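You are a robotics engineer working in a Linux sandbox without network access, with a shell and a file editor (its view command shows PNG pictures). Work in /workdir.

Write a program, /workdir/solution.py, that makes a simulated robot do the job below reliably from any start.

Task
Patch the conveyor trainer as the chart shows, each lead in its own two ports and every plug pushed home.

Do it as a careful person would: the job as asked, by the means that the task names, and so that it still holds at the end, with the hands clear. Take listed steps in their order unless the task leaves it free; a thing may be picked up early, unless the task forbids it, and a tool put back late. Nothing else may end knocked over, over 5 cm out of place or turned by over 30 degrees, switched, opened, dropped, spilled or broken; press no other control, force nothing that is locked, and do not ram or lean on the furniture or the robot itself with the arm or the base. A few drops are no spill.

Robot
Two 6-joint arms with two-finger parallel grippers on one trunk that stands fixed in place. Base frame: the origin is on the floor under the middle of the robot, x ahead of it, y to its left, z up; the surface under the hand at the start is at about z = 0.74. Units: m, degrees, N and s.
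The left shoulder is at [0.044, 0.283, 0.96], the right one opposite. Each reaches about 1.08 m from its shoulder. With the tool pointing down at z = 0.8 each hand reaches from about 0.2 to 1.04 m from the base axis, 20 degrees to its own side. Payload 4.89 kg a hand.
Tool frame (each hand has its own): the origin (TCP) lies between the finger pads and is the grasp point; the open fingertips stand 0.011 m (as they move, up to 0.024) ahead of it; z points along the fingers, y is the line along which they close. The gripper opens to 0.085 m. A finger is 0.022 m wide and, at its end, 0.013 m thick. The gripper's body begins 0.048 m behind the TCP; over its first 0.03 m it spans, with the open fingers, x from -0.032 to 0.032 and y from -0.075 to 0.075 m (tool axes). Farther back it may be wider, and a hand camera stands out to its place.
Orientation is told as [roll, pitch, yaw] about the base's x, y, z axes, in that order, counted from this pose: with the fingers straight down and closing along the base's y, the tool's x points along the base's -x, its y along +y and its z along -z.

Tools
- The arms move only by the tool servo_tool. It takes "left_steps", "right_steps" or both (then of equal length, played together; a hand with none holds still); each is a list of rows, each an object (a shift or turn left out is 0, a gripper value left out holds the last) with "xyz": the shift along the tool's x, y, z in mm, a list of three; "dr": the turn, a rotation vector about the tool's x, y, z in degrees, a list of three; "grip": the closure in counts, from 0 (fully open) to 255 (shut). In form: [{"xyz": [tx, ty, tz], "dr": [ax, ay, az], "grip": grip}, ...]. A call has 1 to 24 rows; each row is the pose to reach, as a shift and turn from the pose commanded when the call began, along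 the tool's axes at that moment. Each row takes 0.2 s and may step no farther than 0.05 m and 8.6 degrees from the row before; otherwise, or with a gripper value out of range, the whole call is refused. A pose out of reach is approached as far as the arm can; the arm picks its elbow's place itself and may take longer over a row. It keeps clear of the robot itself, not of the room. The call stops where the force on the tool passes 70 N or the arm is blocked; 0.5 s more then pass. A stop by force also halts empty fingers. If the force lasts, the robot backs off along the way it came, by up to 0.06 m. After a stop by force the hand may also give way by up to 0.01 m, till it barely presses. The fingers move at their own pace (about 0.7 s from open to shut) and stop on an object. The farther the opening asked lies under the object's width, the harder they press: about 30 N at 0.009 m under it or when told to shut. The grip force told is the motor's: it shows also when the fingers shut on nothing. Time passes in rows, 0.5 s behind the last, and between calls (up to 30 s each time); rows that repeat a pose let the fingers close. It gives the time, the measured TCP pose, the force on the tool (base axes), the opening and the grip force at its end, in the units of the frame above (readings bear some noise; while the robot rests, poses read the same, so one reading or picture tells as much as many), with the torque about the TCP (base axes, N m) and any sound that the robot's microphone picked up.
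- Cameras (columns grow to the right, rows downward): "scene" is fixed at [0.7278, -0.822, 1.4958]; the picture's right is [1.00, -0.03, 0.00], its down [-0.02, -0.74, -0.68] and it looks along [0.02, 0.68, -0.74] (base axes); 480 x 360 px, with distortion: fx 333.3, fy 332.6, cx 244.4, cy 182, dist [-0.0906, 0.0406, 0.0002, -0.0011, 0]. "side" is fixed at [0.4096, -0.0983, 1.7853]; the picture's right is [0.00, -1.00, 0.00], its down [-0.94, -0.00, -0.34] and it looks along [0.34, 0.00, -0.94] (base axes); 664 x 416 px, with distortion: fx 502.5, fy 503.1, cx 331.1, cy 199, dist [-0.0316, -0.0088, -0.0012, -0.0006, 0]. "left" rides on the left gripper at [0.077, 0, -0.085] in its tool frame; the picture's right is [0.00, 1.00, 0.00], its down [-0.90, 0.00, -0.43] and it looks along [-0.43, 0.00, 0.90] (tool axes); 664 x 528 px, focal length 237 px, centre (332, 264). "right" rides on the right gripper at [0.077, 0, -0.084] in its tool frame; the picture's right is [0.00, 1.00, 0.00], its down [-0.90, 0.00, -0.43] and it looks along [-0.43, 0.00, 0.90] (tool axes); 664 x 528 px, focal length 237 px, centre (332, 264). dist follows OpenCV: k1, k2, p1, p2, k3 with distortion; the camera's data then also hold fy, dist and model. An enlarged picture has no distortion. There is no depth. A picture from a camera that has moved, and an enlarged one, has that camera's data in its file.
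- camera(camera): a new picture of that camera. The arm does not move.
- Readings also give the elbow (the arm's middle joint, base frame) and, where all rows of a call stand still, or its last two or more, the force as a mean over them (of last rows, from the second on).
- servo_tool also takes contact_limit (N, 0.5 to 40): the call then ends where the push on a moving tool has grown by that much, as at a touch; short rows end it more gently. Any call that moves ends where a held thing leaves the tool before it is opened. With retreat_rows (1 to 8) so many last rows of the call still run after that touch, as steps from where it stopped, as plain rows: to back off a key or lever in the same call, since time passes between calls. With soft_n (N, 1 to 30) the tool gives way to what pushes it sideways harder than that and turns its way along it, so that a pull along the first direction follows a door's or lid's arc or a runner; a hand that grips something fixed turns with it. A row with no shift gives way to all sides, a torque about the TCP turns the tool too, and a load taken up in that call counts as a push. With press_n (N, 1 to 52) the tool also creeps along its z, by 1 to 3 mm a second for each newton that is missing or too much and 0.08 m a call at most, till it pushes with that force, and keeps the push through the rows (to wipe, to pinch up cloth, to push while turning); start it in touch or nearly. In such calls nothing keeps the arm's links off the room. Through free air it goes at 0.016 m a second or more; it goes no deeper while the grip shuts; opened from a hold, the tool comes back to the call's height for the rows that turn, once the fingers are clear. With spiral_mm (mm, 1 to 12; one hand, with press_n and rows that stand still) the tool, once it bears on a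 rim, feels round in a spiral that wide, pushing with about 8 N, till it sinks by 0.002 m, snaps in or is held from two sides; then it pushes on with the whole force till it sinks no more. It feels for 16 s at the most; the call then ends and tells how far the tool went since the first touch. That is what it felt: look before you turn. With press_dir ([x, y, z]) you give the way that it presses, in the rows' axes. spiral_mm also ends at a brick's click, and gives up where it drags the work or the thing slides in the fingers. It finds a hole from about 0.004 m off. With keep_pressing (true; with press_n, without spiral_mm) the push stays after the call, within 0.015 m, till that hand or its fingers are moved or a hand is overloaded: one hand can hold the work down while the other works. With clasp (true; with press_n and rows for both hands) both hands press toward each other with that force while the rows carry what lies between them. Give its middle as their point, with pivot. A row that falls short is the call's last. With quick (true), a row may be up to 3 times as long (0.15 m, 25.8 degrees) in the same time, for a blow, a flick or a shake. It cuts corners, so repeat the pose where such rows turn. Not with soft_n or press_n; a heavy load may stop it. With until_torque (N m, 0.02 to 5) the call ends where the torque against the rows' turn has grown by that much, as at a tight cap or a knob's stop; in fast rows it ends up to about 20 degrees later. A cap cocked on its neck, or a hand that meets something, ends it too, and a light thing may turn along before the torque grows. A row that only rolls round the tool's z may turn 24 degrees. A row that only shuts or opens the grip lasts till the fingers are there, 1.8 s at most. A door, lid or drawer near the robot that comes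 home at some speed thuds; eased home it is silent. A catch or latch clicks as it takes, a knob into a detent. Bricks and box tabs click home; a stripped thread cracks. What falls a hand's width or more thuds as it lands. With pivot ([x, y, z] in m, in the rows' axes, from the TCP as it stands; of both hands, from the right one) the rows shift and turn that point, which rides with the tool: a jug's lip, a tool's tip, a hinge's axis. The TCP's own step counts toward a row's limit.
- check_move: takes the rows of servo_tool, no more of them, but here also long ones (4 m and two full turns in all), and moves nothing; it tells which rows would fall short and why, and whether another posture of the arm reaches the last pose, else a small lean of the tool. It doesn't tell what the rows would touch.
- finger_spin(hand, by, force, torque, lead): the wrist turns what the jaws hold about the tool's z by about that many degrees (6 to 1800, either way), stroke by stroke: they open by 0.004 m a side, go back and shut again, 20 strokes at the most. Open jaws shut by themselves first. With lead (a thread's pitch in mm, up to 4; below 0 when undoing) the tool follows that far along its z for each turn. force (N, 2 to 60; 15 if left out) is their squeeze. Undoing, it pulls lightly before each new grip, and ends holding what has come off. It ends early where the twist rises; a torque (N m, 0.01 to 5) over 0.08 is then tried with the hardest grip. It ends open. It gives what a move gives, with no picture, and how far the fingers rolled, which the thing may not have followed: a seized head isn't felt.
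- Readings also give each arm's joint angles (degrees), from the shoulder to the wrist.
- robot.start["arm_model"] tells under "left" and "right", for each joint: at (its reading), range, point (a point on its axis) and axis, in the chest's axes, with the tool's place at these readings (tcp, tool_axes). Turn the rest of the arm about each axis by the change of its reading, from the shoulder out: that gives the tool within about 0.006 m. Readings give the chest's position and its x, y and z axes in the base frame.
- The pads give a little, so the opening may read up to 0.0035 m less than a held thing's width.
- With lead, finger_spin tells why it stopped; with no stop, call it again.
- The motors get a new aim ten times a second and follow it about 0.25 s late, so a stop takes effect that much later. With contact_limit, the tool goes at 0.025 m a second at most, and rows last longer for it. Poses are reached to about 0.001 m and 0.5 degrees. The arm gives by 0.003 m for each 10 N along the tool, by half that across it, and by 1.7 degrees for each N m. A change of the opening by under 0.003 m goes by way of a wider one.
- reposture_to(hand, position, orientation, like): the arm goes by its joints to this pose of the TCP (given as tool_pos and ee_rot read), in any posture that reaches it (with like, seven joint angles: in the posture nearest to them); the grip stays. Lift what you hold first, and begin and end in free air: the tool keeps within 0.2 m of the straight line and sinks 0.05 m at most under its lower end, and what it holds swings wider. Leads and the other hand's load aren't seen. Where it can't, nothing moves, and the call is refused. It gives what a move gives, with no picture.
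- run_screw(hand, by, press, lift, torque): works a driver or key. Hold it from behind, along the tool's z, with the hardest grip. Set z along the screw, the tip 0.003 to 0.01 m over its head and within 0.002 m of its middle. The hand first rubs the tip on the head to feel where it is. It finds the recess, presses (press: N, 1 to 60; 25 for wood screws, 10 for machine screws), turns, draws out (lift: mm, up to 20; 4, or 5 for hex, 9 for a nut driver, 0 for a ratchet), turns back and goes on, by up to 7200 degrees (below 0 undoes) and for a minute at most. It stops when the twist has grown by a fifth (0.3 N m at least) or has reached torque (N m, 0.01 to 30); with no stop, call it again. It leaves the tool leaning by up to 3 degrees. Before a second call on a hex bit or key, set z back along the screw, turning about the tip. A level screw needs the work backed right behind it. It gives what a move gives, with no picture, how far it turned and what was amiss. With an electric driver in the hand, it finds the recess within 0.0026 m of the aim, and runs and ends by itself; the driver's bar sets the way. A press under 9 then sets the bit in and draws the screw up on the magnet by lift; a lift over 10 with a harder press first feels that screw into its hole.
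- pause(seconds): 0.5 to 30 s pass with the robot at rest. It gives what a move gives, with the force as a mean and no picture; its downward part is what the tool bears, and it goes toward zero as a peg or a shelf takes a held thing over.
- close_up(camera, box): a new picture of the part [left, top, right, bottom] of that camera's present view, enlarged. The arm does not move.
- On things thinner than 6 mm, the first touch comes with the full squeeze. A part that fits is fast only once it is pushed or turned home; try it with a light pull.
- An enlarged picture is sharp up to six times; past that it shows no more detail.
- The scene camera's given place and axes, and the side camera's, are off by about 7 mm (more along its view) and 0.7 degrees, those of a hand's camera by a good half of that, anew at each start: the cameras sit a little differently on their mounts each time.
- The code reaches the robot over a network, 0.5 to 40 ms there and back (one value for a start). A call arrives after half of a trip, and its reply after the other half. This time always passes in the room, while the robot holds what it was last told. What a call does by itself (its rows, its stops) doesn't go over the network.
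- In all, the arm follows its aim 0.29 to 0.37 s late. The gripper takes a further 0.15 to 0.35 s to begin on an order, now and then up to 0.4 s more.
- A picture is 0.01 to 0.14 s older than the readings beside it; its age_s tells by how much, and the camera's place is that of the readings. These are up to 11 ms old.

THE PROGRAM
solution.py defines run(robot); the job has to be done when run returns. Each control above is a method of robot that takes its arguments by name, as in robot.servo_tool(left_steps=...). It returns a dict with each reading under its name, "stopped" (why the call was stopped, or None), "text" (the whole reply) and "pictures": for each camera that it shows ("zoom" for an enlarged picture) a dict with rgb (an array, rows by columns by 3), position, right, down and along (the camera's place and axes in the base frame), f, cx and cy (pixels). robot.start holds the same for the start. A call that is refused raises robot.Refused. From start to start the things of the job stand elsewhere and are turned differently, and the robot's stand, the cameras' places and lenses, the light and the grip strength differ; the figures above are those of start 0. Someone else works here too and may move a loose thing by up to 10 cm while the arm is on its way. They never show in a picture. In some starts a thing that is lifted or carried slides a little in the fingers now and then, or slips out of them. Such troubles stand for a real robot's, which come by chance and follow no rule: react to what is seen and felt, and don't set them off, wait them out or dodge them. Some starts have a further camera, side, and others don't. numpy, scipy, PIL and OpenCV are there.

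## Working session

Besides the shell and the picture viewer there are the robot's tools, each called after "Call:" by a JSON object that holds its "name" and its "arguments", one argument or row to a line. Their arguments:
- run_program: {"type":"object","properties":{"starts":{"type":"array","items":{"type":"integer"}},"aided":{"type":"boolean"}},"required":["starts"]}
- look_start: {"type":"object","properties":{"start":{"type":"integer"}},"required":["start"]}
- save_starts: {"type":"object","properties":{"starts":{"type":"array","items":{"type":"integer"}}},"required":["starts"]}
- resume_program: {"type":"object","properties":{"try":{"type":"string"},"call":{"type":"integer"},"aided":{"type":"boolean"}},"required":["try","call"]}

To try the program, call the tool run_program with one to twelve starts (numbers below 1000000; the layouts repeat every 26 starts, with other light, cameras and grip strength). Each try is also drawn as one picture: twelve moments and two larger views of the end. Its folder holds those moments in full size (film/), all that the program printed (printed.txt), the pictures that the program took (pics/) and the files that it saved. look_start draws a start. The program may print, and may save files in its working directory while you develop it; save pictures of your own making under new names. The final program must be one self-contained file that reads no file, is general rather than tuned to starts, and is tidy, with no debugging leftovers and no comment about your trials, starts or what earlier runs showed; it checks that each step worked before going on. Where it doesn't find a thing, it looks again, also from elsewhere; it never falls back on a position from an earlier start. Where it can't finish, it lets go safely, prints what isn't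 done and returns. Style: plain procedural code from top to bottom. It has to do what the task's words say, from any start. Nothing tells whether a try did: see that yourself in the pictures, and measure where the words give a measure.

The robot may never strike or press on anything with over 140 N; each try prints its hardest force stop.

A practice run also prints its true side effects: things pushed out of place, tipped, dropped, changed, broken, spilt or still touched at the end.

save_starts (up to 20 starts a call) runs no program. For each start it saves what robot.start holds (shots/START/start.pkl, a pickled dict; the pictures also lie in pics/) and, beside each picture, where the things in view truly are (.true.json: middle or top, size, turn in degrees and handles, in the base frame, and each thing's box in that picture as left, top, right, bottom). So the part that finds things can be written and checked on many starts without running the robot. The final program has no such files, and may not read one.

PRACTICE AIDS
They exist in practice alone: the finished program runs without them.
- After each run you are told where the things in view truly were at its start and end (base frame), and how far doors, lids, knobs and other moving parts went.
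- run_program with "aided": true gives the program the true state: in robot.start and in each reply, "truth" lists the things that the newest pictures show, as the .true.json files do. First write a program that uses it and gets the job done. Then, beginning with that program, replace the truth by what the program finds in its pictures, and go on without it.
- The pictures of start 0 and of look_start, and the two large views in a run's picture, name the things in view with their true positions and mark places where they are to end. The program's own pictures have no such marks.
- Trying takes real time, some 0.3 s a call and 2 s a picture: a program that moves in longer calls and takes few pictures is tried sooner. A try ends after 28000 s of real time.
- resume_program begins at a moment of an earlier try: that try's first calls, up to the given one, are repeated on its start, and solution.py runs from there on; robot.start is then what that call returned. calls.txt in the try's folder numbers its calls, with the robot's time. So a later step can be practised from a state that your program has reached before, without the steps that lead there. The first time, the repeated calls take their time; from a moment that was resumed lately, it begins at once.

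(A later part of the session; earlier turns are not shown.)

```bash
cd /workdir && cat dev/core.py | sed -n 900,1280p
```

```text
def choose_grasp(colour, port):
    """Find and measure the lead's loose plugs, the most promising first. Returns the plan for the best."""
    spotted, candidates, plans = survey(colour)[:5], [], []
    for rough in spotted:
        plan = plan_grasp(colour, rough, port)
        hand = plan.hand if plan else max(HANDS, key=lambda h: SIDE[h] * rough.face[1])
        doubt = 8 * max(spotted[0].score - 0.08 - rough.score, 0)
        candidates.append((min(plan.cost if plan else 1, 1) + doubt, hand, rough))
    for estimate, hand, rough in sorted(candidates, key=lambda candidate: candidate[0]):
        if len(plans) == len(missing(colour)) or any(plan and plan.cost < estimate + 0.3 for plan in plans):
            break
        park(OTHER[hand])
        plug = measure_plug(hand, colour, rough)
        if plug:
            plans.append(plan_grasp(colour, plug, port))
    return min(filter(None, plans), key=lambda plan: plan.cost, default=None)


def landing_place(colour, port, bearing):
    """A free spot in front of the trainer for the other end of a lead that goes to this port."""
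    def cost(b):
        spot = port_place(port) + 0.19 * heading(b)
        spot[2] = S.table + 0.004
        patch = grid(spot, heading(0), heading(90), 20, 20, 0.003)
        return 6 * covered(S.survey, patch, colour).mean() + abs(b - bearing) / 80

    return port_place(port) + 0.205 * heading(min(np.arange(bearing - 15, bearing + 16, 5), key=cost))


def resting_place(hand, colour, held, port):
    """Where to lay the held plug so that it lies free and can be taken for the port: its tip, azimuth and tilt."""
    tied = [p for p in S.chart[colour] if p in S.seated]
    if tied:
        spots = [(port_place(tied[0]) + heading(b) * (0.21 if tied[0] >= 5 else 0.17), b, tilt)
                 for b in range(150, 211, 10) for tilt in (75, 60)]
    else:
        spots = [(S.box + S.box_axes @ [x, y, 0], b, min(90, grasp_angle(held) + 52)) for b in (90, 270)
                 for x in (-0.13, -0.155, -0.18, -0.205) for y in np.arange(-0.45, 0.46, 0.075)]
    taker, options = best_hand(port)[2], []
    for tip, azimuth, tilt in spots:
        tip[2] = S.table + RADIUS
        ahead = heading(azimuth)
        pose = holding_pose(held, tip, azimuth, tilt)
        ends = [SimpleNamespace(face=tip - PIN * ahead, axis=ahead)]
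        if not tied:
            ends.append(SimpleNamespace(face=tip - (CABLE + 2 * (BODY + SLEEVE)) * ahead, axis=-ahead))
        room = max(slack(taker, grasp_pose(end, 40, azimuth_of(end.axis))) for end in ends)
        if min(slack(hand, pose), slack(hand, shifted(pose, 0.1 * UP))) > 0.004 and clearance(pose)[0] > 0.002:
            strip = grid((ends[0].face + ends[-1].face) / 2 - 0.01 * ahead, ahead, np.cross(UP, ahead),
                         16 if tied else 90, 16, 0.004)
            options.append((10 * covered(S.survey, strip, colour).mean() + 10 * max(0.06 - room, 0)
                            + abs(to_box(tip)[0] + 0.165) + 0.2 * abs(strip[..., 1].mean()) - tilt / 100
                            + S.random.uniform(0, 0.02), tip, azimuth, tilt))
    if not options:
        raise Setback(f"there is no place to lay the {colour} plug")
    return min(options, key=lambda option: option[0])[1:]


# ---------------------------------------------------------------- handling

def grasp(colour, plan):
    """Close the fingers on a plug. Returns its pose in tool axes and whether the pads have all of its width."""
    hand, plug = plan.hand, plan.plug
    park(OTHER[hand])
    pose = grasp_pose(plug, plan.angle, plan.azimuth)
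    away = unit(UP + unit(np.cross(attitude(*pose[1:])[:, 1], plug.axis)))
    fly(hand, shifted(pose, 0.11 * away), NARROW)
    travel(hand, shifted(pose, 0.035 * away), step=0.02)
    near = fit_view(look(hand, middle(plug), 0.09), colour, plug, 0.003, 0.08, (0.003, 0.0015, 0.0007))
    if plug.fits:
        plug = triangulate(plug.fits + [near], [0.001] * len(plug.fits) + [0.0002])
        if plug.score < 0.4:
            raise Setback(f"the {colour} plug is no longer where it was")
        pose = grasp_pose(plug, plan.angle, unwrapped(azimuth_of(plug.axis), plan.azimuth))
    S.tried.append(middle(plug))
    travel(hand, shifted(pose, 0.017 * away), step=0.01)
    move(hand, pose, step=0.005, contact_limit=3)
    short = (where(hand)[0] - pose[0]) @ away
    if short > 0.0065:
        raise Setback(f"the fingers met something {1000 * short:.0f} mm short of the {colour} plug")
    if short > 0.0028:
        move(hand, shifted(where(hand), 0.001 * away))
    held = in_tool(plug, *tool(hand))
    width = set_grip(hand, SHUT)
    if not THIN < width < THICK:
        raise Setback(f"the fingers closed to {1000 * width:.1f} mm on the {colour} plug")
    S.held = SimpleNamespace(hand=hand, colour=colour, plug=held, slid=False)
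    return held, short <= 0.0028 and width > 0.0108


def lift(hand):
    travel(hand, shifted(where(hand), 0.035 * UP), step=0.01)


def draw(hand, goal, step):
    """Move the held plug, but only as far as its cable follows freely."""
    if move(hand, goal, step=step, contact_limit=TUG):
        S.snags[S.held.colour] += 1
        raise Setback(f"the {S.held.colour} cable does not follow freely")


def hang_over(hand, held, spot, azimuth):
    """Lift a loose lead clear of the table and lower it till its free plug stands on that spot."""
    (place, turned, _), pin = where(hand), tool(hand)[1] @ held.axis
    hang = np.array([*(spot + 0.07 * heading(azimuth))[:2], S.table + 0.26])
    risen = np.array([min(place[0] - 0.1 * pin[0], S.box[0]), place[1] - 0.1 * pin[1], hang[2] + 0.03])
    front = np.array([min(hang[0], risen[0]), risen[1], hang[2]])
    tilt = np.clip(np.degrees(np.arccos(-pin[2])), 20, 60)
    draw(hand, holding_pose(held, risen, turned, tilt), 0.02)
    travel(hand, holding_pose(held, front, (turned + azimuth) / 2, min(tilt, 35)),
           holding_pose(held, hang, azimuth, 20), step=0.025)
    travel(hand, holding_pose(held, hang - 0.07 * UP, azimuth, 20), step=0.012)


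def lay_down(hand, colour, held, port):
    """Lay the held plug on a free part of the table and let go."""
    tip, azimuth, tilt = resting_place(hand, colour, held, port)
    if len(missing(colour)) == 1:
        travel(hand, holding_pose(held, tip - 0.05 * heading(azimuth) + 0.075 * UP, azimuth, tilt / 2), step=0.02)
    else:
        hang_over(hand, held, tip - (CABLE + 0.05) * heading(azimuth), azimuth)
    travel(hand, holding_pose(held, tip + 0.025 * UP, azimuth, tilt), step=0.02)
    move(hand, holding_pose(held, tip - 0.001 * UP, azimuth, tilt), step=0.005, contact_limit=2)
    let_go(hand)


def let_go(hand):
    """Open the fingers a little and draw them back along their own line."""
    set_grip(hand, AJAR)
    S.held = None
    pose = where(hand)
    back = shifted(pose, -0.05 * attitude(*pose[1:])[:, 2] if pose[2] > 0 else 0.04 * UP)
    move(hand, back, shifted(back, 0.05 * heading(pose[1]) * (pose[2] > 0) + 0.1 * UP), step=0.02)


def carry(hand, colour, held, port):
    """Bring the held plug upright to its port, low, so that its cable stays stretched out behind it."""
    azimuth = plan_insertion(hand, held, port)[1]
    target = port_place(port)
    if azimuth is None:
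        raise Setback("the port can't be reached with this grasp")
    if len(missing(colour)) == 2:
        blocked = port - 5 in S.seated
        bearing = azimuth + 60 * SIDE[hand] if blocked else np.clip(azimuth + 75 * SIDE[hand], 165, 195)
        hang_over(hand, held, landing_place(colour, port, bearing), azimuth)
        entry = target + 0.07 * heading(azimuth + 30 * SIDE[hand]) + 0.05 * UP
    else:
        entry = target + 0.07 * heading(azimuth) + 0.035 * UP
    draw(hand, holding_pose(held, entry, azimuth), 0.015)
    travel(hand, holding_pose(held, target + 0.02 * heading(azimuth) + 0.02 * UP, azimuth), step=0.012)


def side_view(hand, target, viewpoint):
    """A low view of the fingers of that hand from the other hand's camera."""
    other, sideways = OTHER[hand], where(hand)[1] + 90 * SIDE[hand]
    poses = [viewing_pose(target, sideways - SIDE[hand] * swing, lean, distance, 0)
             for swing in (20, 35, 5, 48) for lean, distance in ((52, 0.3), (48, 0.38))]
    poses = [pose for pose in poses if is_free(other, pose)]
    poses = [pose for pose in poses if in_sight(eye_at(pose), target - PIN * UP)] or poses
    if not poses:
        return None
    pose = poses[2 * viewpoint % len(poses)]
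    if np.linalg.norm(pose[0] - where(other)[0]) > 0.015:
        fly(other, pose)
    return look(other, target, 0.12)


def aim(hand, colour, held, port, again):
    """Hold the plug just over its port and see how it sits in the fingers.

    Returns its pose in tool axes, the hand's azimuth, and how far the port lies from where the readings put it.
    """
    for viewpoint in range(again, again + 4):
        azimuth = plan_insertion(hand, held, port)[1]
        if azimuth is None:
            raise Setback(f"the {colour} plug has turned too far in the fingers")
        travel(hand, holding_pose(held, port_place(port) + 0.013 * UP, azimuth), step=0.008)
        side = side_view(hand, port_place(port) + (0.013 + PIN) * UP, viewpoint)
        own = look(hand, port_place(port) + (0.008 + PIN) * UP, 0.11)
        shift = align(own, port)
        if side is None:
            break
        align(side, port)
        place, axes = tool(hand)
        park(OTHER[hand])
        seen = fit_held(side, colour, place + shift, axes, held)
        if seen.score > 0.09:
            settled = abs(grasp_angle(seen) - grasp_angle(held)) < 7 and np.linalg.norm(seen.face - held.face) < 0.007
            held = S.held.plug = seen
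            if settled:
                break
    return held, azimuth, -shift


def press(hand, force, **options):
    """Push straight down. Returns whether the plug was heard to snap home."""
    down = (tool(hand)[1].T @ -UP).tolist()
    return "snap" in servo(hand, [{"xyz": [0, 0, 0]}] * 4, press_n=force, press_dir=down, **options)["text"]


def pin_depth(hand, held, mouth):
    place, axes = tool(hand)
    return mouth[2] - (place + axes @ (held.face + PIN * held.axis))[2]


def insert(hand, colour, held, port):
    """Push the held plug home in its port and let go."""
    for again in range(4):
        held, azimuth, shift = aim(hand, colour, held, port, again)
        mouth = port_place(port) + shift
        travel(hand, holding_pose(held, mouth + 0.009 * UP, azimuth), holding_pose(held, mouth + 0.002 * UP, azimuth),
               step=0.004)
        home = press(hand, 16, spiral_mm=4)
        if not home and pin_depth(hand, held, mouth) > 0.005:
            home = press(hand, 24) or pin_depth(hand, held, mouth) > PIN - 0.001
        if home:
            S.seated[port] = colour
            let_go(hand)
            return
        lifted = shifted(where(hand), 0.03 * UP)
        travel(hand, lifted, shifted(lifted, 0.025 * heading(azimuth)), step=0.008)
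    raise Setback(f"the {colour} plug did not go in")


def grasp_standing(port, height):
    """Close the fingers on a plug that stands in a port. Returns the hand and the plug's pose in tool axes."""
    _, azimuth, hand = best_hand(port)
    if azimuth is None:
        raise Setback(f"the {S.seated[port]} plug can't be reached in its port")
    plug = standing(port, height)
    plug.fits = []
    return hand, grasp(S.seated[port], SimpleNamespace(hand=hand, plug=plug, angle=40, azimuth=azimuth))[0]


def push_home(port, height):
    """Push on a plug that stands proud of its port."""
    hand, _ = grasp_standing(port, height)
    press(hand, 18)
    let_go(hand)


def lay_out_anew(colour):
    """Draw a lead's first plug out of its port and plug it in again, which lays the other one out afresh."""
    port = next(port for port in S.chart[colour] if port in S.seated)
    hand, held = grasp_standing(port, 0.0)
    lift(hand)
    del S.seated[port]
    carry(hand, colour, held, port)
    insert(hand, colour, held, port)


def patch_end(colour):
    """Bring one more plug of a lead into its port, or at least into a better place."""
    port = max(missing(colour))
    plan = choose_grasp(colour, port)
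    if plan is None:
        raise Setback(f"no loose {colour} plug can be taken")
    held, firm = grasp(colour, plan)
    lift(plan.hand)
    if plan.direct and firm:
        carry(plan.hand, colour, held, port)
        insert(plan.hand, colour, held, port)
    else:
        lay_down(plan.hand, colour, held, port)


def lay_held():
    if S.held:
        lay_down(S.held.hand, S.held.colour, S.held.plug, max(S.chart[S.held.colour]))


def lower_held():
    if S.held:
        move(S.held.hand, shifted(where(S.held.hand), -0.3 * UP), step=0.01, contact_limit=3)


def withdraw():
    S.held = None
    for hand in HANDS:
        if where(hand)[0][2] < S.table + 0.12:
            let_go(hand)
        park(hand)


def clear_hands():
    """Lay down what a hand still holds, or else lower it where it is, and lift both hands out of the work."""
    for step in (lay_held, lower_held, withdraw):
        try:
            step()
        except (Setback, S.robot.Refused) as why:
            print(f"Setback: {why}.")


def inspect():
    """Look at the plugs in the ports from two sides or more. Returns how far each that is seen stands proud."""
    heights = {port: [] for port in S.seated}
    for hand, azimuth, lean in (("left", 160, 42), ("right", 200, 42), ("left", 125, 35), ("right", 235, 35)):
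        doubtful = [port for port, seen in heights.items() if len(seen) < 2 or max(seen) > PROUD]
        if doubtful:
            park(OTHER[hand])
            fly(hand, viewing_pose(S.box, azimuth, lean, 0.34, 10))
        for port in doubtful:
            height = standing_height(look(hand, port_place(port) + 0.015 * UP, 0.1), S.seated[port], port)
            if height is not None:
                heights[port].append(height)
    return {port: np.median(seen) for port, seen in heights.items() if seen}


def attempt(step, *arguments):
    """Try a step. Returns whether it worked; if not, the hands are cleared."""
    try:
        step(*arguments)
        return True
    except (Setback, S.robot.Refused) as why:
        print(f"Setback: {why}.")
        S.setbacks += 1
        clear_hands()
        return False


def patch_lead(colour):
    """Plug in both ends of a lead. Where its second plug can't be had, begin the lead anew."""
    in_a_row = 0
    for _ in range(9):
        if not missing(colour) or in_a_row == 4 or S.snags[colour] >= MOST_TUGS:
            break
        in_a_row = 0 if attempt(patch_end, colour) else in_a_row + 1
        if in_a_row == 3 and len(missing(colour)) == 1:
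            attempt(lay_out_anew, colour)
            in_a_row = 0


def study_scene():
    S.chart = read_chart(find_trainer())


def patch_all():
    """Patch every lead, look the work over and mend it."""
    for mend in (True, True, True, False):
        for colour in S.chart:
            patch_lead(colour)
        heights = inspect()
        S.seated = {port: S.seated[port] for port in heights}
        S.home = {port for port in heights if heights[port] <= PROUD}
        if len(S.home) == len(PORTS) or not mend:
            break
        for port in heights.keys() - S.home:
            attempt(push_home, port, heights[port])


def run(robot):
    S.robot, S.reading, S.random = robot, robot.start, np.random.default_rng(0)
    S.table, S.box, S.chart, S.seated, S.home = 0.74, None, {}, {}, set()
    S.held, S.tried, S.setbacks, S.snags = None, [], 0, dict.fromkeys(COLOURS, 0)
    S.azimuth = dict.fromkeys(HANDS, 180.0)
    S.mount = {hand: np.zeros(6) for hand in HANDS}
    S.balance = {hand: np.ones(3, np.float32) for hand in HANDS}
    S.lens = {hand: dict(f=p["f"], centre=np.array([p["cx"], p["cy"]]), size=np.array(p["rgb"].shape[1::-1]))
              for hand, p in robot.start["pictures"].items() if hand in HANDS}
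    if not any(attempt(study_scene) for _ in range(3)):
        print("Not done: nothing is patched.")
        return
    if not attempt(patch_all):
        attempt(patch_all)
    clear_hands()
    undone = [colour for colour, ports in S.chart.items() if not S.home.issuperset(ports)]
    for colour in undone:
        print(f"Not done: the {colour} lead is not home in both of its ports.")
    if not undone:
        print("All leads are patched as the chart shows.")
```

```bash
cd /workdir && cp dev/core.py solution.py && cp dev/core.py dev/final_v3.py && python -m py_compile solution.py && awk 'length>120' solution.py | wc -l && (python -m pyflakes solution.py 2>&1 | head) ; grep -n "open(\|pickle\|truth\|import " solution.py
```

```text
0
python3.13: No module named pyflakes
2:from types import SimpleNamespace
4:import cv2
5:import numpy as np
6:from scipy.optimize import least_squares, linear_sum_assignment
7:from scipy.spatial.transform import Rotation
```

Call:
{"name": "run_program", "arguments": {
  "starts": [76,77,78,79,80,81,82,83,84,85,86,87]
}}

```text
start 76: the program ran to its end; ended at 721 s after 347 calls; force stops 0; side effects: none; picture: runs/032_start76/film.png
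truly, at the start (base frame, m): yellow lead middle [0.72, 0.196, 0.743]; yellow plug middle [0.695, 0.342, 0.746], turned -173.0 degrees; yellow plug middle [0.746, 0.049, 0.746], turned 172.0 degrees; blue lead middle [0.66, -0.18, 0.743]; blue plug middle [0.658, -0.031, 0.746], turned -179.0 degrees; blue plug middle [0.662, -0.328, 0.746], turned -179.0 degrees; green lead middle [0.729, 0.001, 0.745]; green plug middle [0.766, 0.142, 0.75], turned -166.0 degrees; green plug middle [0.714, -0.147, 0.746], turned 174.0 degrees; red lead middle [0.778, -0.321, 0.743]; red plug middle [0.766, -0.174, 0.746], turned -175.0 degrees; red plug middle [0.79, -0.47, 0.746], turned -175.0 degrees; white lead middle [0.774, 0.121, 0.743]; white plug middle [0.769, 0.269, 0.746], turned -178.0 degrees; white plug middle [0.778, -0.028, 0.746], turned -179.0 degrees
truly, at the end (base frame, m): yellow lead middle [0.891, -0.04, 0.83]; yellow plug middle [0.859, 0.028, 0.788], turned 45.0 degrees; yellow plug middle [0.921, -0.036, 0.788], turned 124.0 degrees; blue lead middle [0.9, -0.026, 0.861]; blue plug middle [0.859, -0.036, 0.788], turned 46.0 degrees; blue plug middle [0.921, 0.029, 0.788], turned 115.0 degrees; green lead middle [0.902, -0.148, 0.86]; green plug middle [0.921, -0.1, 0.788], turned 171.0 degrees; green plug middle [0.859, -0.164, 0.788], turned 2.0 degrees; red lead middle [0.906, -0.158, 0.858]; red plug middle [0.859, -0.1, 0.788], turned -39.0 degrees; red plug middle [0.921, -0.228, 0.788], turned -114.0 degrees; white lead middle [0.899, -0.165, 0.839]; white plug middle [0.921, -0.164, 0.788], turned 54.0 degrees; white plug middle [0.859, -0.228, 0.788], turned 140.0 degrees
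All leads are patched as the chart shows.

start 77: the program ran to its end; ended at 836 s after 401 calls; force stops 0; side effects: none; picture: runs/032_start77/film.png
truly, at the start (base frame, m): yellow lead middle [0.616, 0.27, 0.743]; yellow plug middle [0.61, 0.418, 0.746], turned -178.0 degrees; yellow plug middle [0.621, 0.121, 0.746], turned -178.0 degrees; blue lead middle [0.754, -0.26, 0.743]; blue plug middle [0.724, -0.114, 0.746], turned -168.0 degrees; blue plug middle [0.783, -0.405, 0.746], turned -168.0 degrees; green lead middle [0.733, 0.178, 0.743]; green plug middle [0.73, 0.326, 0.746], turned -178.0 degrees; green plug middle [0.735, 0.029, 0.746], turned -178.0 degrees; red lead middle [0.664, -0.143, 0.743]; red plug middle [0.618, -0.002, 0.746], turned -162.0 degrees; red plug middle [0.71, -0.284, 0.746], turned -162.0 degrees; white lead middle [0.755, 0.314, 0.743]; white plug middle [0.792, 0.458, 0.746], turned 166.0 degrees; white plug middle [0.72, 0.169, 0.746], turned -104.0 degrees
truly, at the end (base frame, m): yellow lead middle [0.838, 0.109, 0.83]; yellow plug middle [0.871, 0.114, 0.788], turned -57.0 degrees; yellow plug middle [0.809, 0.178, 0.788], turned -142.0 degrees; blue lead middle [0.847, 0.124, 0.862]; blue plug middle [0.871, 0.179, 0.788], turned -77.0 degrees; blue plug middle [0.809, 0.114, 0.788], turned -136.0 degrees; green lead middle [0.855, 0.001, 0.863]; green plug middle [0.871, 0.051, 0.788], turned -55.0 degrees; green plug middle [0.809, -0.014, 0.788], turned -143.0 degrees; red lead middle [0.842, -0.016, 0.842]; red plug middle [0.808, 0.05, 0.788], turned -64.0 degrees; red plug middle [0.871, -0.078, 0.788], turned -115.0 degrees; white lead middle [0.878, -0.06, 0.828]; white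 plug middle [0.871, -0.013, 0.788], turned -55.0 degrees; white plug middle [0.809, -0.078, 0.788], turned -132.0 degrees
Setback: the red plug has slipped out of the fingers.
Setback: the blue plug has slipped out of the fingers.
All leads are patched as the chart shows.

start 78: the program ran to its end; ended at 929 s after 468 calls; force stops 0; side effects: none; picture: runs/032_start78/film.png
truly, at the start (base frame, m): yellow lead middle [0.688, 0.159, 0.743]; yellow plug middle [0.69, 0.307, 0.746], turned 180.0 degrees; yellow plug middle [0.686, 0.01, 0.746], turned 180.0 degrees; blue lead middle [0.705, -0.358, 0.743]; blue plug middle [0.708, -0.21, 0.746], turned 179.0 degrees; blue plug middle [0.702, -0.507, 0.746], turned 179.0 degrees; green lead middle [0.724, 0.075, 0.743]; green plug middle [0.717, 0.223, 0.746], turned -176.0 degrees; green plug middle [0.732, -0.074, 0.746], turned -176.0 degrees; red lead middle [0.744, -0.29, 0.743]; red plug middle [0.729, -0.143, 0.746], turned -174.0 degrees; red plug middle [0.758, -0.438, 0.746], turned -174.0 degrees; white lead middle [0.821, 0.151, 0.743]; white plug middle [0.872, 0.291, 0.746], turned 161.0 degrees; white plug middle [0.772, 0.011, 0.746], turned 161.0 degrees
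truly, at the end (base frame, m): yellow lead middle [0.892, -0.04, 0.829]; yellow plug middle [0.859, 0.028, 0.788], turned 50.0 degrees; yellow plug middle [0.921, -0.036, 0.788], turned 124.0 degrees; blue lead middle [0.918, -0.023, 0.835]; blue plug middle [0.921, 0.029, 0.788], turned -66.0 degrees; blue plug middle [0.859, -0.036, 0.788], turned -75.0 degrees; green lead middle [0.905, -0.147, 0.863]; green plug middle [0.859, -0.164, 0.788], turned 48.0 degrees; green plug middle [0.921, -0.099, 0.788], turned 126.0 degrees; red lead middle [0.884, -0.164, 0.856]; red plug middle [0.921, -0.228, 0.788], turned 65.0 degrees; red plug middle [0.859, -0.1, 0.788], turned 123.0 degrees; white lead middle [0.896, -0.233, 0.823]; white plug middle [0.921, -0.164, 0.788], turned -56.0 degrees; white plug middle [0.859, -0.228, 0.788], turned -142.0 degrees
Setback: no loose white plug can be taken.
All leads are patched as the chart shows.

start 79: the program ran to its end; ended at 793 s after 402 calls; force stops 0; side effects: none; picture: runs/032_start79/film.png
truly, at the start (base frame, m): yellow lead middle [0.633, 0.137, 0.743]; yellow plug middle [0.645, 0.285, 0.746], turned 175.0 degrees; yellow plug middle [0.62, -0.011, 0.746], turned 175.0 degrees; blue lead middle [0.611, -0.256, 0.743]; blue plug middle [0.604, -0.107, 0.746], turned -177.0 degrees; blue plug middle [0.617, -0.404, 0.746], turned -177.0 degrees; green lead middle [0.65, 0.068, 0.743]; green plug middle [0.652, 0.217, 0.746], turned 180.0 degrees; green plug middle [0.648, -0.08, 0.746], turned 180.0 degrees; red lead middle [0.748, -0.312, 0.743]; red plug middle [0.701, -0.172, 0.746], turned -161.0 degrees; red plug middle [0.796, -0.453, 0.746], turned -161.0 degrees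; white lead middle [0.698, 0.196, 0.743]; white plug middle [0.68, 0.344, 0.746], turned -172.0 degrees; white plug middle [0.717, 0.049, 0.746], turned -172.0 degrees
truly, at the end (base frame, m): yellow lead middle [0.84, 0.009, 0.831]; yellow plug middle [0.809, 0.078, 0.788], turned 39.0 degrees; yellow plug middle [0.871, 0.014, 0.788], turned 125.0 degrees; blue lead middle [0.85, 0.022, 0.86]; blue plug middle [0.809, 0.014, 0.788], turned 37.0 degrees; blue plug middle [0.871, 0.078, 0.788], turned 115.0 degrees; green lead middle [0.856, -0.102, 0.86]; green plug middle [0.809, -0.114, 0.788], turned 39.0 degrees; green plug middle [0.871, -0.05, 0.788], turned 126.0 degrees; red lead middle [0.841, -0.117, 0.84]; red plug middle [0.809, -0.05, 0.788], turned -63.0 degrees; red plug middle [0.871, -0.179, 0.788], turned -116.0 degrees; white lead middle [0.878, -0.161, 0.829]; white plug middle [0.871, -0.114, 0.788], turned -56.0 degrees; white plug middle [0.809, -0.178, 0.788], turned -135.0 degrees
Setback: the yellow plug has slipped out of the fingers.
All leads are patched as the chart shows.

start 80: the program ran to its end; ended at 731 s after 359 calls; force stops 0; side effects: none; picture: runs/032_start80/film.png
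truly, at the start (base frame, m): yellow lead middle [0.615, 0.041, 0.743]; yellow plug middle [0.623, 0.189, 0.746], turned 177.0 degrees; yellow plug middle [0.607, -0.108, 0.746], turned 177.0 degrees; blue lead middle [0.688, -0.374, 0.743]; blue plug middle [0.677, -0.227, 0.746], turned -178.0 degrees; blue plug middle [0.709, -0.521, 0.746], turned -171.0 degrees; green lead middle [0.66, 0.034, 0.743]; green plug middle [0.66, 0.183, 0.746], turned -179.0 degrees; green plug middle [0.66, -0.114, 0.746], turned -179.0 degrees; red lead middle [0.649, -0.195, 0.743]; red plug middle [0.642, -0.047, 0.746], turned -177.0 degrees; red plug middle [0.659, -0.343, 0.746], turned -176.0 degrees; white lead middle [0.711, 0.148, 0.743]; white plug middle [0.723, 0.296, 0.746], turned 176.0 degrees; white plug middle [0.699, 0.0, 0.746], turned 176.0 degrees
truly, at the end (base frame, m): yellow lead middle [0.842, -0.041, 0.831]; yellow plug middle [0.809, 0.028, 0.788], turned 48.0 degrees; yellow plug middle [0.871, -0.036, 0.788], turned 124.0 degrees; blue lead middle [0.87, -0.024, 0.835]; blue plug middle [0.871, 0.028, 0.788], turned -66.0 degrees; blue plug middle [0.809, -0.036, 0.788], turned -91.0 degrees; green lead middle [0.858, -0.146, 0.863]; green plug middle [0.871, -0.1, 0.788], turned -56.0 degrees; green plug middle [0.809, -0.164, 0.788], turned -130.0 degrees; red lead middle [0.849, -0.167, 0.858]; red plug middle [0.871, -0.228, 0.788], turned 66.0 degrees; red plug middle [0.808, -0.1, 0.788], turned 140.0 degrees; white lead middle [0.879, -0.21, 0.826]; white plug middle [0.871, -0.164, 0.788], turned -55.0 degrees; white plug middle [0.809, -0.228, 0.788], turned -133.0 degrees
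All leads are patched as the chart shows.

start 81: the program ran to its end; ended at 972 s after 503 calls; force stops 0; side effects: none; picture: runs/032_start81/film.png
truly, at the start (base frame, m): yellow lead middle [0.686, 0.284, 0.743]; yellow plug middle [0.691, 0.433, 0.746], turned 178.0 degrees; yellow plug middle [0.68, 0.136, 0.746], turned 178.0 degrees; blue lead middle [0.683, -0.164, 0.743]; blue plug middle [0.67, -0.016, 0.746], turned -174.0 degrees; blue plug middle [0.696, -0.312, 0.746], turned -174.0 degrees; green lead middle [0.73, 0.305, 0.743]; green plug middle [0.734, 0.453, 0.746], turned 179.0 degrees; green plug middle [0.725, 0.156, 0.746], turned 179.0 degrees; red lead middle [0.809, -0.132, 0.743]; red plug middle [0.787, 0.015, 0.746], turned -171.0 degrees; red plug middle [0.831, -0.279, 0.746], turned -171.0 degrees; white lead middle [0.829, 0.261, 0.744]; white plug middle [0.89, 0.395, 0.746], turned 156.0 degrees; white plug middle [0.775, 0.124, 0.746], turned -15.0 degrees
truly, at the end (base frame, m): yellow lead middle [0.888, 0.156, 0.834]; yellow plug middle [0.921, 0.164, 0.788], turned -56.0 degrees; yellow plug middle [0.859, 0.228, 0.788], turned 162.0 degrees; blue lead middle [0.9, 0.172, 0.86]; blue plug middle [0.859, 0.164, 0.788], turned 37.0 degrees; blue plug middle [0.921, 0.228, 0.788], turned 115.0 degrees; green lead middle [0.907, 0.043, 0.856]; green plug middle [0.859, 0.036, 0.788], turned 34.0 degrees; green plug middle [0.921, 0.1, 0.788], turned 125.0 degrees; red lead middle [0.916, 0.039, 0.85]; red plug middle [0.859, 0.1, 0.788], turned -45.0 degrees; red plug middle [0.921, -0.028, 0.788], turned -124.0 degrees; white lead middle [0.813, 0.247, 0.761]; white plug middle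 [0.86, 0.299, 0.761], turned 112.0 degrees; white plug middle [0.766, 0.144, 0.749], turned -109.0 degrees
Setback: the white cable does not follow freely.
Setback: the white cable does not follow freely.
Setback: the white cable does not follow freely.
Setback: the white cable does not follow freely.
Setback: the white cable does not follow freely.
Setback: the white cable does not follow freely.
Setback: the white cable does not follow freely.
Setback: the white cable does not follow freely.
Setback: the yellow plug has turned too far in the fingers.
Setback: the red plug has slipped out of the fingers.
Setback: the white cable does not follow freely.
Setback: the white cable does not follow freely.
Not done: the white lead is not home in both of its ports.

start 82: the program ran to its end; ended at 742 s after 363 calls; force stops 0; side effects: none; picture: runs/032_start82/film.png
truly, at the start (base frame, m): yellow lead middle [0.615, 0.244, 0.743]; yellow plug middle [0.617, 0.393, 0.746], turned 180.0 degrees; yellow plug middle [0.613, 0.096, 0.746], turned 180.0 degrees; blue lead middle [0.762, -0.226, 0.743]; blue plug middle [0.743, -0.079, 0.746], turned -172.0 degrees; blue plug middle [0.781, -0.373, 0.746], turned -172.0 degrees; green lead middle [0.664, 0.18, 0.743]; green plug middle [0.664, 0.329, 0.746], turned -179.0 degrees; green plug middle [0.664, 0.032, 0.746], turned -179.0 degrees; red lead middle [0.617, -0.196, 0.743]; red plug middle [0.61, -0.047, 0.746], turned -177.0 degrees; red plug middle [0.623, -0.344, 0.746], turned -177.0 degrees; white lead middle [0.715, 0.174, 0.743]; white plug middle [0.716, 0.323, 0.746], turned -180.0 degrees; white plug middle [0.714, 0.026, 0.746], turned -180.0 degrees
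truly, at the end (base frame, m): yellow lead middle [0.84, 0.059, 0.832]; yellow plug middle [0.809, 0.128, 0.788], turned 37.0 degrees; yellow plug middle [0.871, 0.064, 0.788], turned 126.0 degrees; blue lead middle [0.842, 0.075, 0.863]; blue plug middle [0.809, 0.064, 0.788], turned 39.0 degrees; blue plug middle [0.871, 0.128, 0.788], turned 91.0 degrees; green lead middle [0.856, -0.051, 0.861]; green plug middle [0.809, -0.064, 0.788], turned 46.0 degrees; green plug middle [0.871, 0.0, 0.788], turned 125.0 degrees; red lead middle [0.839, -0.066, 0.841]; red plug middle [0.809, 0.0, 0.788], turned -63.0 degrees; red plug middle [0.871, -0.128, 0.788], turned -114.0 degrees; white lead middle [0.878, -0.11, 0.829]; white plug middle [0.871, -0.064, 0.788], turned -55.0 degrees; white plug middle [0.809, -0.128, 0.788], turned -132.0 degrees
All leads are patched as the chart shows.

start 83: the program ran to its end; ended at 736 s after 361 calls; force stops 0; side effects: none; picture: runs/032_start83/film.png
truly, at the start (base frame, m): yellow lead middle [0.654, 0.175, 0.743]; yellow plug middle [0.649, 0.324, 0.746], turned -178.0 degrees; yellow plug middle [0.659, 0.027, 0.746], turned -178.0 degrees; blue lead middle [0.73, -0.386, 0.744]; blue plug middle [0.756, -0.24, 0.746], turned -97.0 degrees; blue plug middle [0.704, -0.533, 0.746], turned 175.0 degrees; green lead middle [0.692, -0.011, 0.743]; green plug middle [0.729, 0.133, 0.746], turned 169.0 degrees; green plug middle [0.644, -0.151, 0.746], turned 159.0 degrees; red lead middle [0.73, -0.265, 0.743]; red plug middle [0.7, -0.121, 0.746], turned -172.0 degrees; red plug middle [0.756, -0.41, 0.746], turned -174.0 degrees; white lead middle [0.753, 0.121, 0.743]; white plug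 middle [0.773, 0.268, 0.746], turned 173.0 degrees; white plug middle [0.732, -0.026, 0.746], turned 172.0 degrees
truly, at the end (base frame, m): yellow lead middle [0.842, -0.041, 0.828]; yellow plug middle [0.871, -0.036, 0.788], turned -55.0 degrees; yellow plug middle [0.809, 0.028, 0.788], turned -132.0 degrees; blue lead middle [0.87, -0.024, 0.834]; blue plug middle [0.871, 0.028, 0.788], turned -65.0 degrees; blue plug middle [0.809, -0.036, 0.788], turned -94.0 degrees; green lead middle [0.859, -0.141, 0.864]; green plug middle [0.809, -0.164, 0.788], turned 90.0 degrees; green plug middle [0.871, -0.1, 0.788], turned 125.0 degrees; red lead middle [0.85, -0.166, 0.859]; red plug middle [0.871, -0.228, 0.788], turned 64.0 degrees; red plug middle [0.809, -0.1, 0.788], turned 138.0 degrees; white lead middle [0.878, -0.211, 0.829]; white plug middle [0.871, -0.164, 0.788], turned -54.0 degrees; white plug middle [0.809, -0.228, 0.788], turned -135.0 degrees
All leads are patched as the chart shows.

start 84: the program ran to its end; ended at 779 s after 365 calls; force stops 0; side effects: none; picture: runs/032_start84/film.png
truly, at the start (base frame, m): yellow lead middle [0.662, 0.116, 0.743]; yellow plug middle [0.659, 0.264, 0.746], turned -178.0 degrees; yellow plug middle [0.665, -0.033, 0.746], turned -178.0 degrees; blue lead middle [0.692, -0.264, 0.743]; blue plug middle [0.679, -0.116, 0.746], turned -174.0 degrees; blue plug middle [0.705, -0.412, 0.746], turned -174.0 degrees; green lead middle [0.729, 0.082, 0.743]; green plug middle [0.738, 0.23, 0.746], turned 177.0 degrees; green plug middle [0.719, -0.066, 0.746], turned 177.0 degrees; red lead middle [0.804, -0.371, 0.743]; red plug middle [0.778, -0.225, 0.746], turned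 -169.0 degrees; red plug middle [0.831, -0.517, 0.746], turned -169.0 degrees; white lead middle [0.764, 0.158, 0.743]; white plug middle [0.742, 0.304, 0.746], turned -171.0 degrees; white plug middle [0.787, 0.011, 0.746], turned -171.0 degrees
truly, at the end (base frame, m): yellow lead middle [0.892, -0.04, 0.829]; yellow plug middle [0.859, 0.028, 0.788], turned 48.0 degrees; yellow plug middle [0.921, -0.036, 0.788], turned 125.0 degrees; blue lead middle [0.918, -0.021, 0.837]; blue plug middle [0.859, -0.036, 0.788], turned 120.0 degrees; blue plug middle [0.921, 0.029, 0.788], turned 104.0 degrees; green lead middle [0.903, -0.155, 0.86]; green plug middle [0.859, -0.164, 0.788], turned 50.0 degrees; green plug middle [0.921, -0.099, 0.788], turned 126.0 degrees; red lead middle [0.913, -0.157, 0.852]; red plug middle [0.859, -0.1, 0.788], turned -26.0 degrees; red plug middle [0.921, -0.228, 0.788], turned -114.0 degrees; white lead middle [0.897, -0.164, 0.837]; white plug middle [0.921, -0.164, 0.788], turned 56.0 degrees; white plug middle [0.859, -0.228, 0.788], turned 139.0 degrees
All leads are patched as the chart shows.

start 85: the program ran to its end; ended at 810 s after 407 calls; force stops 0; side effects: none; picture: runs/032_start85/film.png
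truly, at the start (base frame, m): yellow lead middle [0.618, 0.14, 0.743]; yellow plug middle [0.629, 0.288, 0.746], turned 176.0 degrees; yellow plug middle [0.607, -0.008, 0.746], turned 176.0 degrees; blue lead middle [0.756, -0.168, 0.743]; blue plug middle [0.729, -0.022, 0.746], turned -169.0 degrees; blue plug middle [0.782, -0.314, 0.746], turned -169.0 degrees; green lead middle [0.675, 0.263, 0.743]; green plug middle [0.672, 0.412, 0.746], turned -178.0 degrees; green plug middle [0.678, 0.115, 0.746], turned -178.0 degrees; red lead middle [0.763, -0.267, 0.743]; red plug middle [0.751, -0.119, 0.746], turned -85.0 degrees; red plug middle [0.767, -0.416, 0.746], turned 180.0 degrees; white lead middle [0.708, 0.195, 0.743]; white plug middle [0.695, 0.343, 0.746], turned -174.0 degrees; white plug middle [0.721, 0.047, 0.746], turned -174.0 degrees
truly, at the end (base frame, m): yellow lead middle [0.839, 0.059, 0.83]; yellow plug middle [0.871, 0.064, 0.788], turned -55.0 degrees; yellow plug middle [0.809, 0.128, 0.788], turned -142.0 degrees; blue lead middle [0.848, 0.073, 0.861]; blue plug middle [0.809, 0.064, 0.788], turned 40.0 degrees; blue plug middle [0.871, 0.128, 0.788], turned 115.0 degrees; green lead middle [0.857, -0.054, 0.859]; green plug middle [0.809, -0.064, 0.788], turned 35.0 degrees; green plug middle [0.871, 0.0, 0.788], turned 124.0 degrees; red lead middle [0.839, -0.066, 0.837]; red plug middle [0.809, 0.0, 0.788], turned -73.0 degrees; red plug middle [0.871, -0.129, 0.788], turned -114.0 degrees; white lead middle [0.878, -0.11, 0.829]; white plug middle [0.871, -0.064, 0.788], turned -54.0 degrees; white plug middle [0.809, -0.128, 0.788], turned -131.0 degrees
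Setback: the green plug has slipped out of the fingers.
Setback: the red plug has slipped out of the fingers.
Setback: the red plug has slipped out of the fingers.
All leads are patched as the chart shows.

start 86: the program ran to its end; ended at 711 s after 340 calls; force stops 0; side effects: none; picture: runs/032_start86/film.png
truly, at the start (base frame, m): yellow lead middle [0.711, 0.287, 0.743]; yellow plug middle [0.706, 0.435, 0.746], turned 180.0 degrees; yellow plug middle [0.703, 0.14, 0.747], turned -165.0 degrees; blue lead middle [0.644, -0.179, 0.743]; blue plug middle [0.634, -0.031, 0.746], turned -176.0 degrees; blue plug middle [0.653, -0.327, 0.746], turned -176.0 degrees; green lead middle [0.731, 0.186, 0.746]; green plug middle [0.786, 0.323, 0.746], turned 164.0 degrees; green plug middle [0.66, 0.055, 0.746], turned -35.0 degrees; red lead middle [0.731, -0.209, 0.743]; red plug middle [0.741, -0.061, 0.746], turned 176.0 degrees; red plug middle [0.721, -0.357, 0.746], turned 177.0 degrees; white lead middle [0.715, 0.171, 0.744]; white plug middle [0.72, 0.319, 0.747], turned -92.0 degrees; white plug middle [0.711, 0.022, 0.746], turned 177.0 degrees
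truly, at the end (base frame, m): yellow lead middle [0.841, 0.058, 0.83]; yellow plug middle [0.871, 0.064, 0.788], turned 35.0 degrees; yellow plug middle [0.809, 0.128, 0.788], turned 130.0 degrees; blue lead middle [0.844, 0.073, 0.86]; blue plug middle [0.809, 0.064, 0.788], turned 23.0 degrees; blue plug middle [0.871, 0.128, 0.788], turned 115.0 degrees; green lead middle [0.858, -0.05, 0.858]; green plug middle [0.809, -0.064, 0.788], turned -41.0 degrees; green plug middle [0.871, 0.0, 0.788], turned -146.0 degrees; red lead middle [0.841, -0.066, 0.839]; red plug middle [0.808, 0.0, 0.788], turned -39.0 degrees; red plug middle [0.871, -0.128, 0.788], turned -116.0 degrees; white lead middle [0.88, -0.107, 0.829]; white plug middle [0.809, -0.128, 0.788], turned 46.0 degrees; white plug middle [0.871, -0.064, 0.788], turned 126.0 degrees
All leads are patched as the chart shows.

start 87: the program ran to its end; ended at 699 s after 335 calls; force stops 0; side effects: none; picture: runs/032_start87/film.png
truly, at the start (base frame, m): yellow lead middle [0.639, 0.256, 0.743]; yellow plug middle [0.634, 0.405, 0.746], turned -178.0 degrees; yellow plug middle [0.644, 0.108, 0.746], turned -178.0 degrees; blue lead middle [0.73, -0.174, 0.743]; blue plug middle [0.725, -0.026, 0.746], turned -178.0 degrees; blue plug middle [0.734, -0.323, 0.746], turned -178.0 degrees; green lead middle [0.662, 0.175, 0.743]; green plug middle [0.67, 0.323, 0.746], turned 178.0 degrees; green plug middle [0.654, 0.027, 0.746], turned 178.0 degrees; red lead middle [0.617, -0.111, 0.743]; red plug middle [0.621, 0.038, 0.746], turned 179.0 degrees; red plug middle [0.613, -0.259, 0.746], turned 179.0 degrees; white lead middle [0.71, 0.257, 0.743]; white plug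 middle [0.689, 0.404, 0.746], turned -171.0 degrees; white plug middle [0.732, 0.111, 0.746], turned -171.0 degrees
truly, at the end (base frame, m): yellow lead middle [0.839, 0.059, 0.832]; yellow plug middle [0.809, 0.128, 0.788], turned 36.0 degrees; yellow plug middle [0.871, 0.064, 0.788], turned 125.0 degrees; blue lead middle [0.851, 0.073, 0.86]; blue plug middle [0.809, 0.064, 0.788], turned 39.0 degrees; blue plug middle [0.871, 0.128, 0.788], turned 115.0 degrees; green lead middle [0.86, -0.041, 0.862]; green plug middle [0.809, -0.064, 0.788], turned 39.0 degrees; green plug middle [0.871, 0.0, 0.788], turned 125.0 degrees; red lead middle [0.848, -0.065, 0.858]; red plug middle [0.871, -0.129, 0.788], turned 65.0 degrees; red plug middle [0.809, 0.0, 0.788], turned 111.0 degrees; white lead middle [0.879, -0.11, 0.83]; white plug middle [0.871, -0.064, 0.788], turned -53.0 degrees; white plug middle [0.809, -0.128, 0.788], turned -135.0 degrees
All leads are patched as the chart shows.
```

View /workdir/runs/032_start85/film.png

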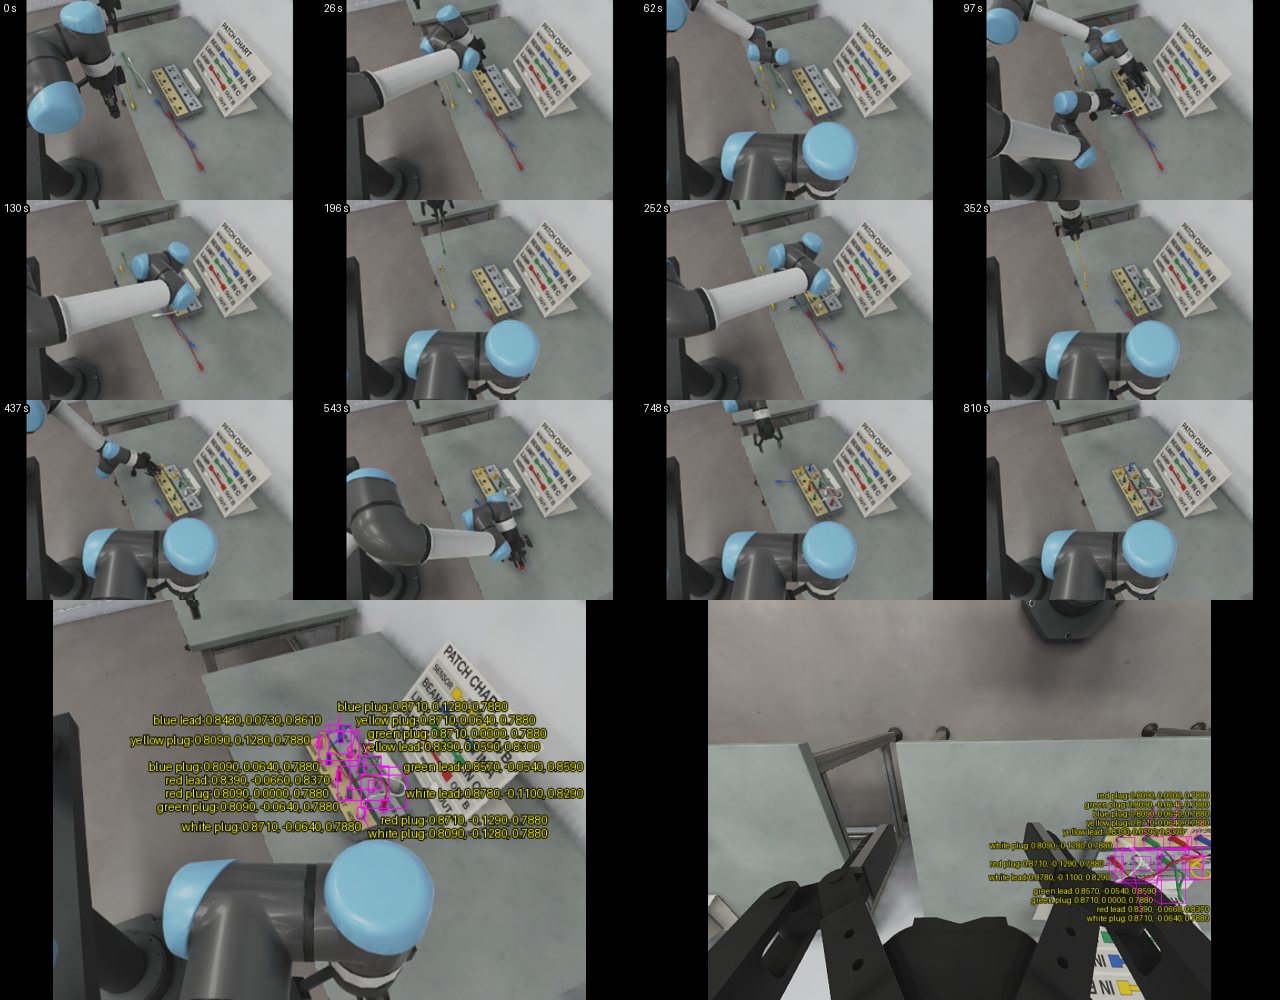

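View /workdir/runs/032_start81/film.png

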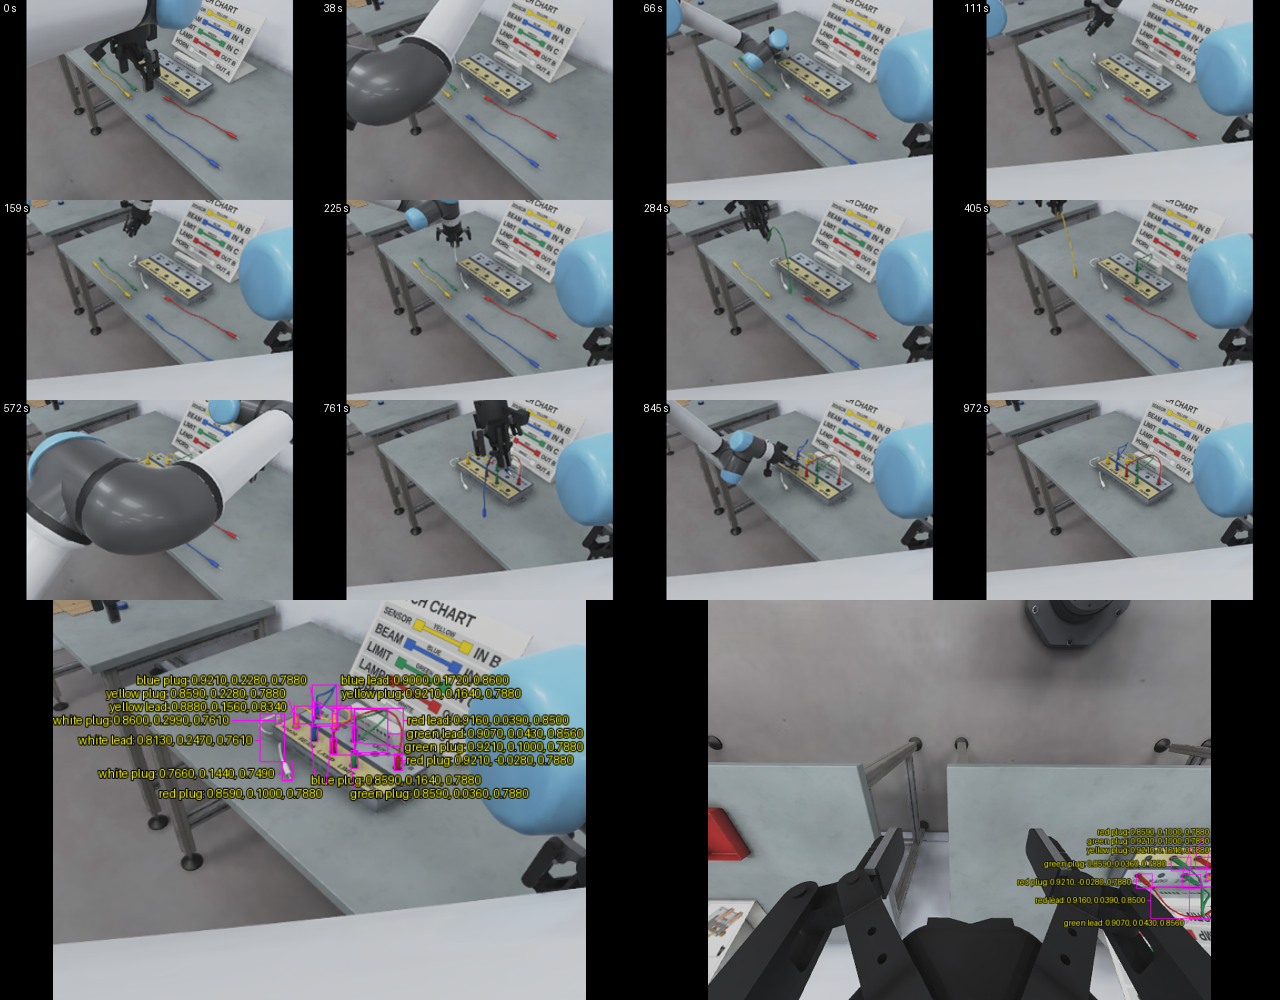

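```bash
cd /workdir && ls dev tmp | head -150 && ls runs | grep -E "start(3|29|55|81)$" && ls runs/032_start81 runs/032_start81/film && df -h . | tail -1
```

```text
dev:
__pycache__
ana.py
arm_model.pkl
base.py
boxes.py
build.sh
cols.py
core.py
core_v2.py
core_v3.py
core_v4.py
exp.py
final_v1.py
final_v2.py
final_v3.py
hooks.py
kin.py
lands.py
m.py
ports.py

tmp:
a.py
c1.py
c2.py
c3.py
c4.py
camrel.py
chart.py
cr.py
e1.py
e2.py
e3.py
e4.py
e5.py
e6.py
ed.py
f.png
g.py
h.py
lay.py
m.png
m1.png
mont.py
p.py
r.py
s.py
s1.py
side0.png
side18.png
side9.png
st.py
stat.py
v.py
x1.py
014_start29
015_start3
016_start3
017_start3
018_start3
019_start3
020_start3
021_start3
024_start3
025_start3
026_start55
032_start81
runs/032_start81:
calls.txt
film
film.png
pics
printed.txt
solution.py

runs/032_start81/film:
00_0s.png
01_38s.png
02_66s.png
03_111s.png
04_159s.png
05_225s.png
06_284s.png
07_405s.png
08_572s.png
09_761s.png
10_845s.png
11_972s.png
/dev/vda        252G  7.5G   74G  10% /
```

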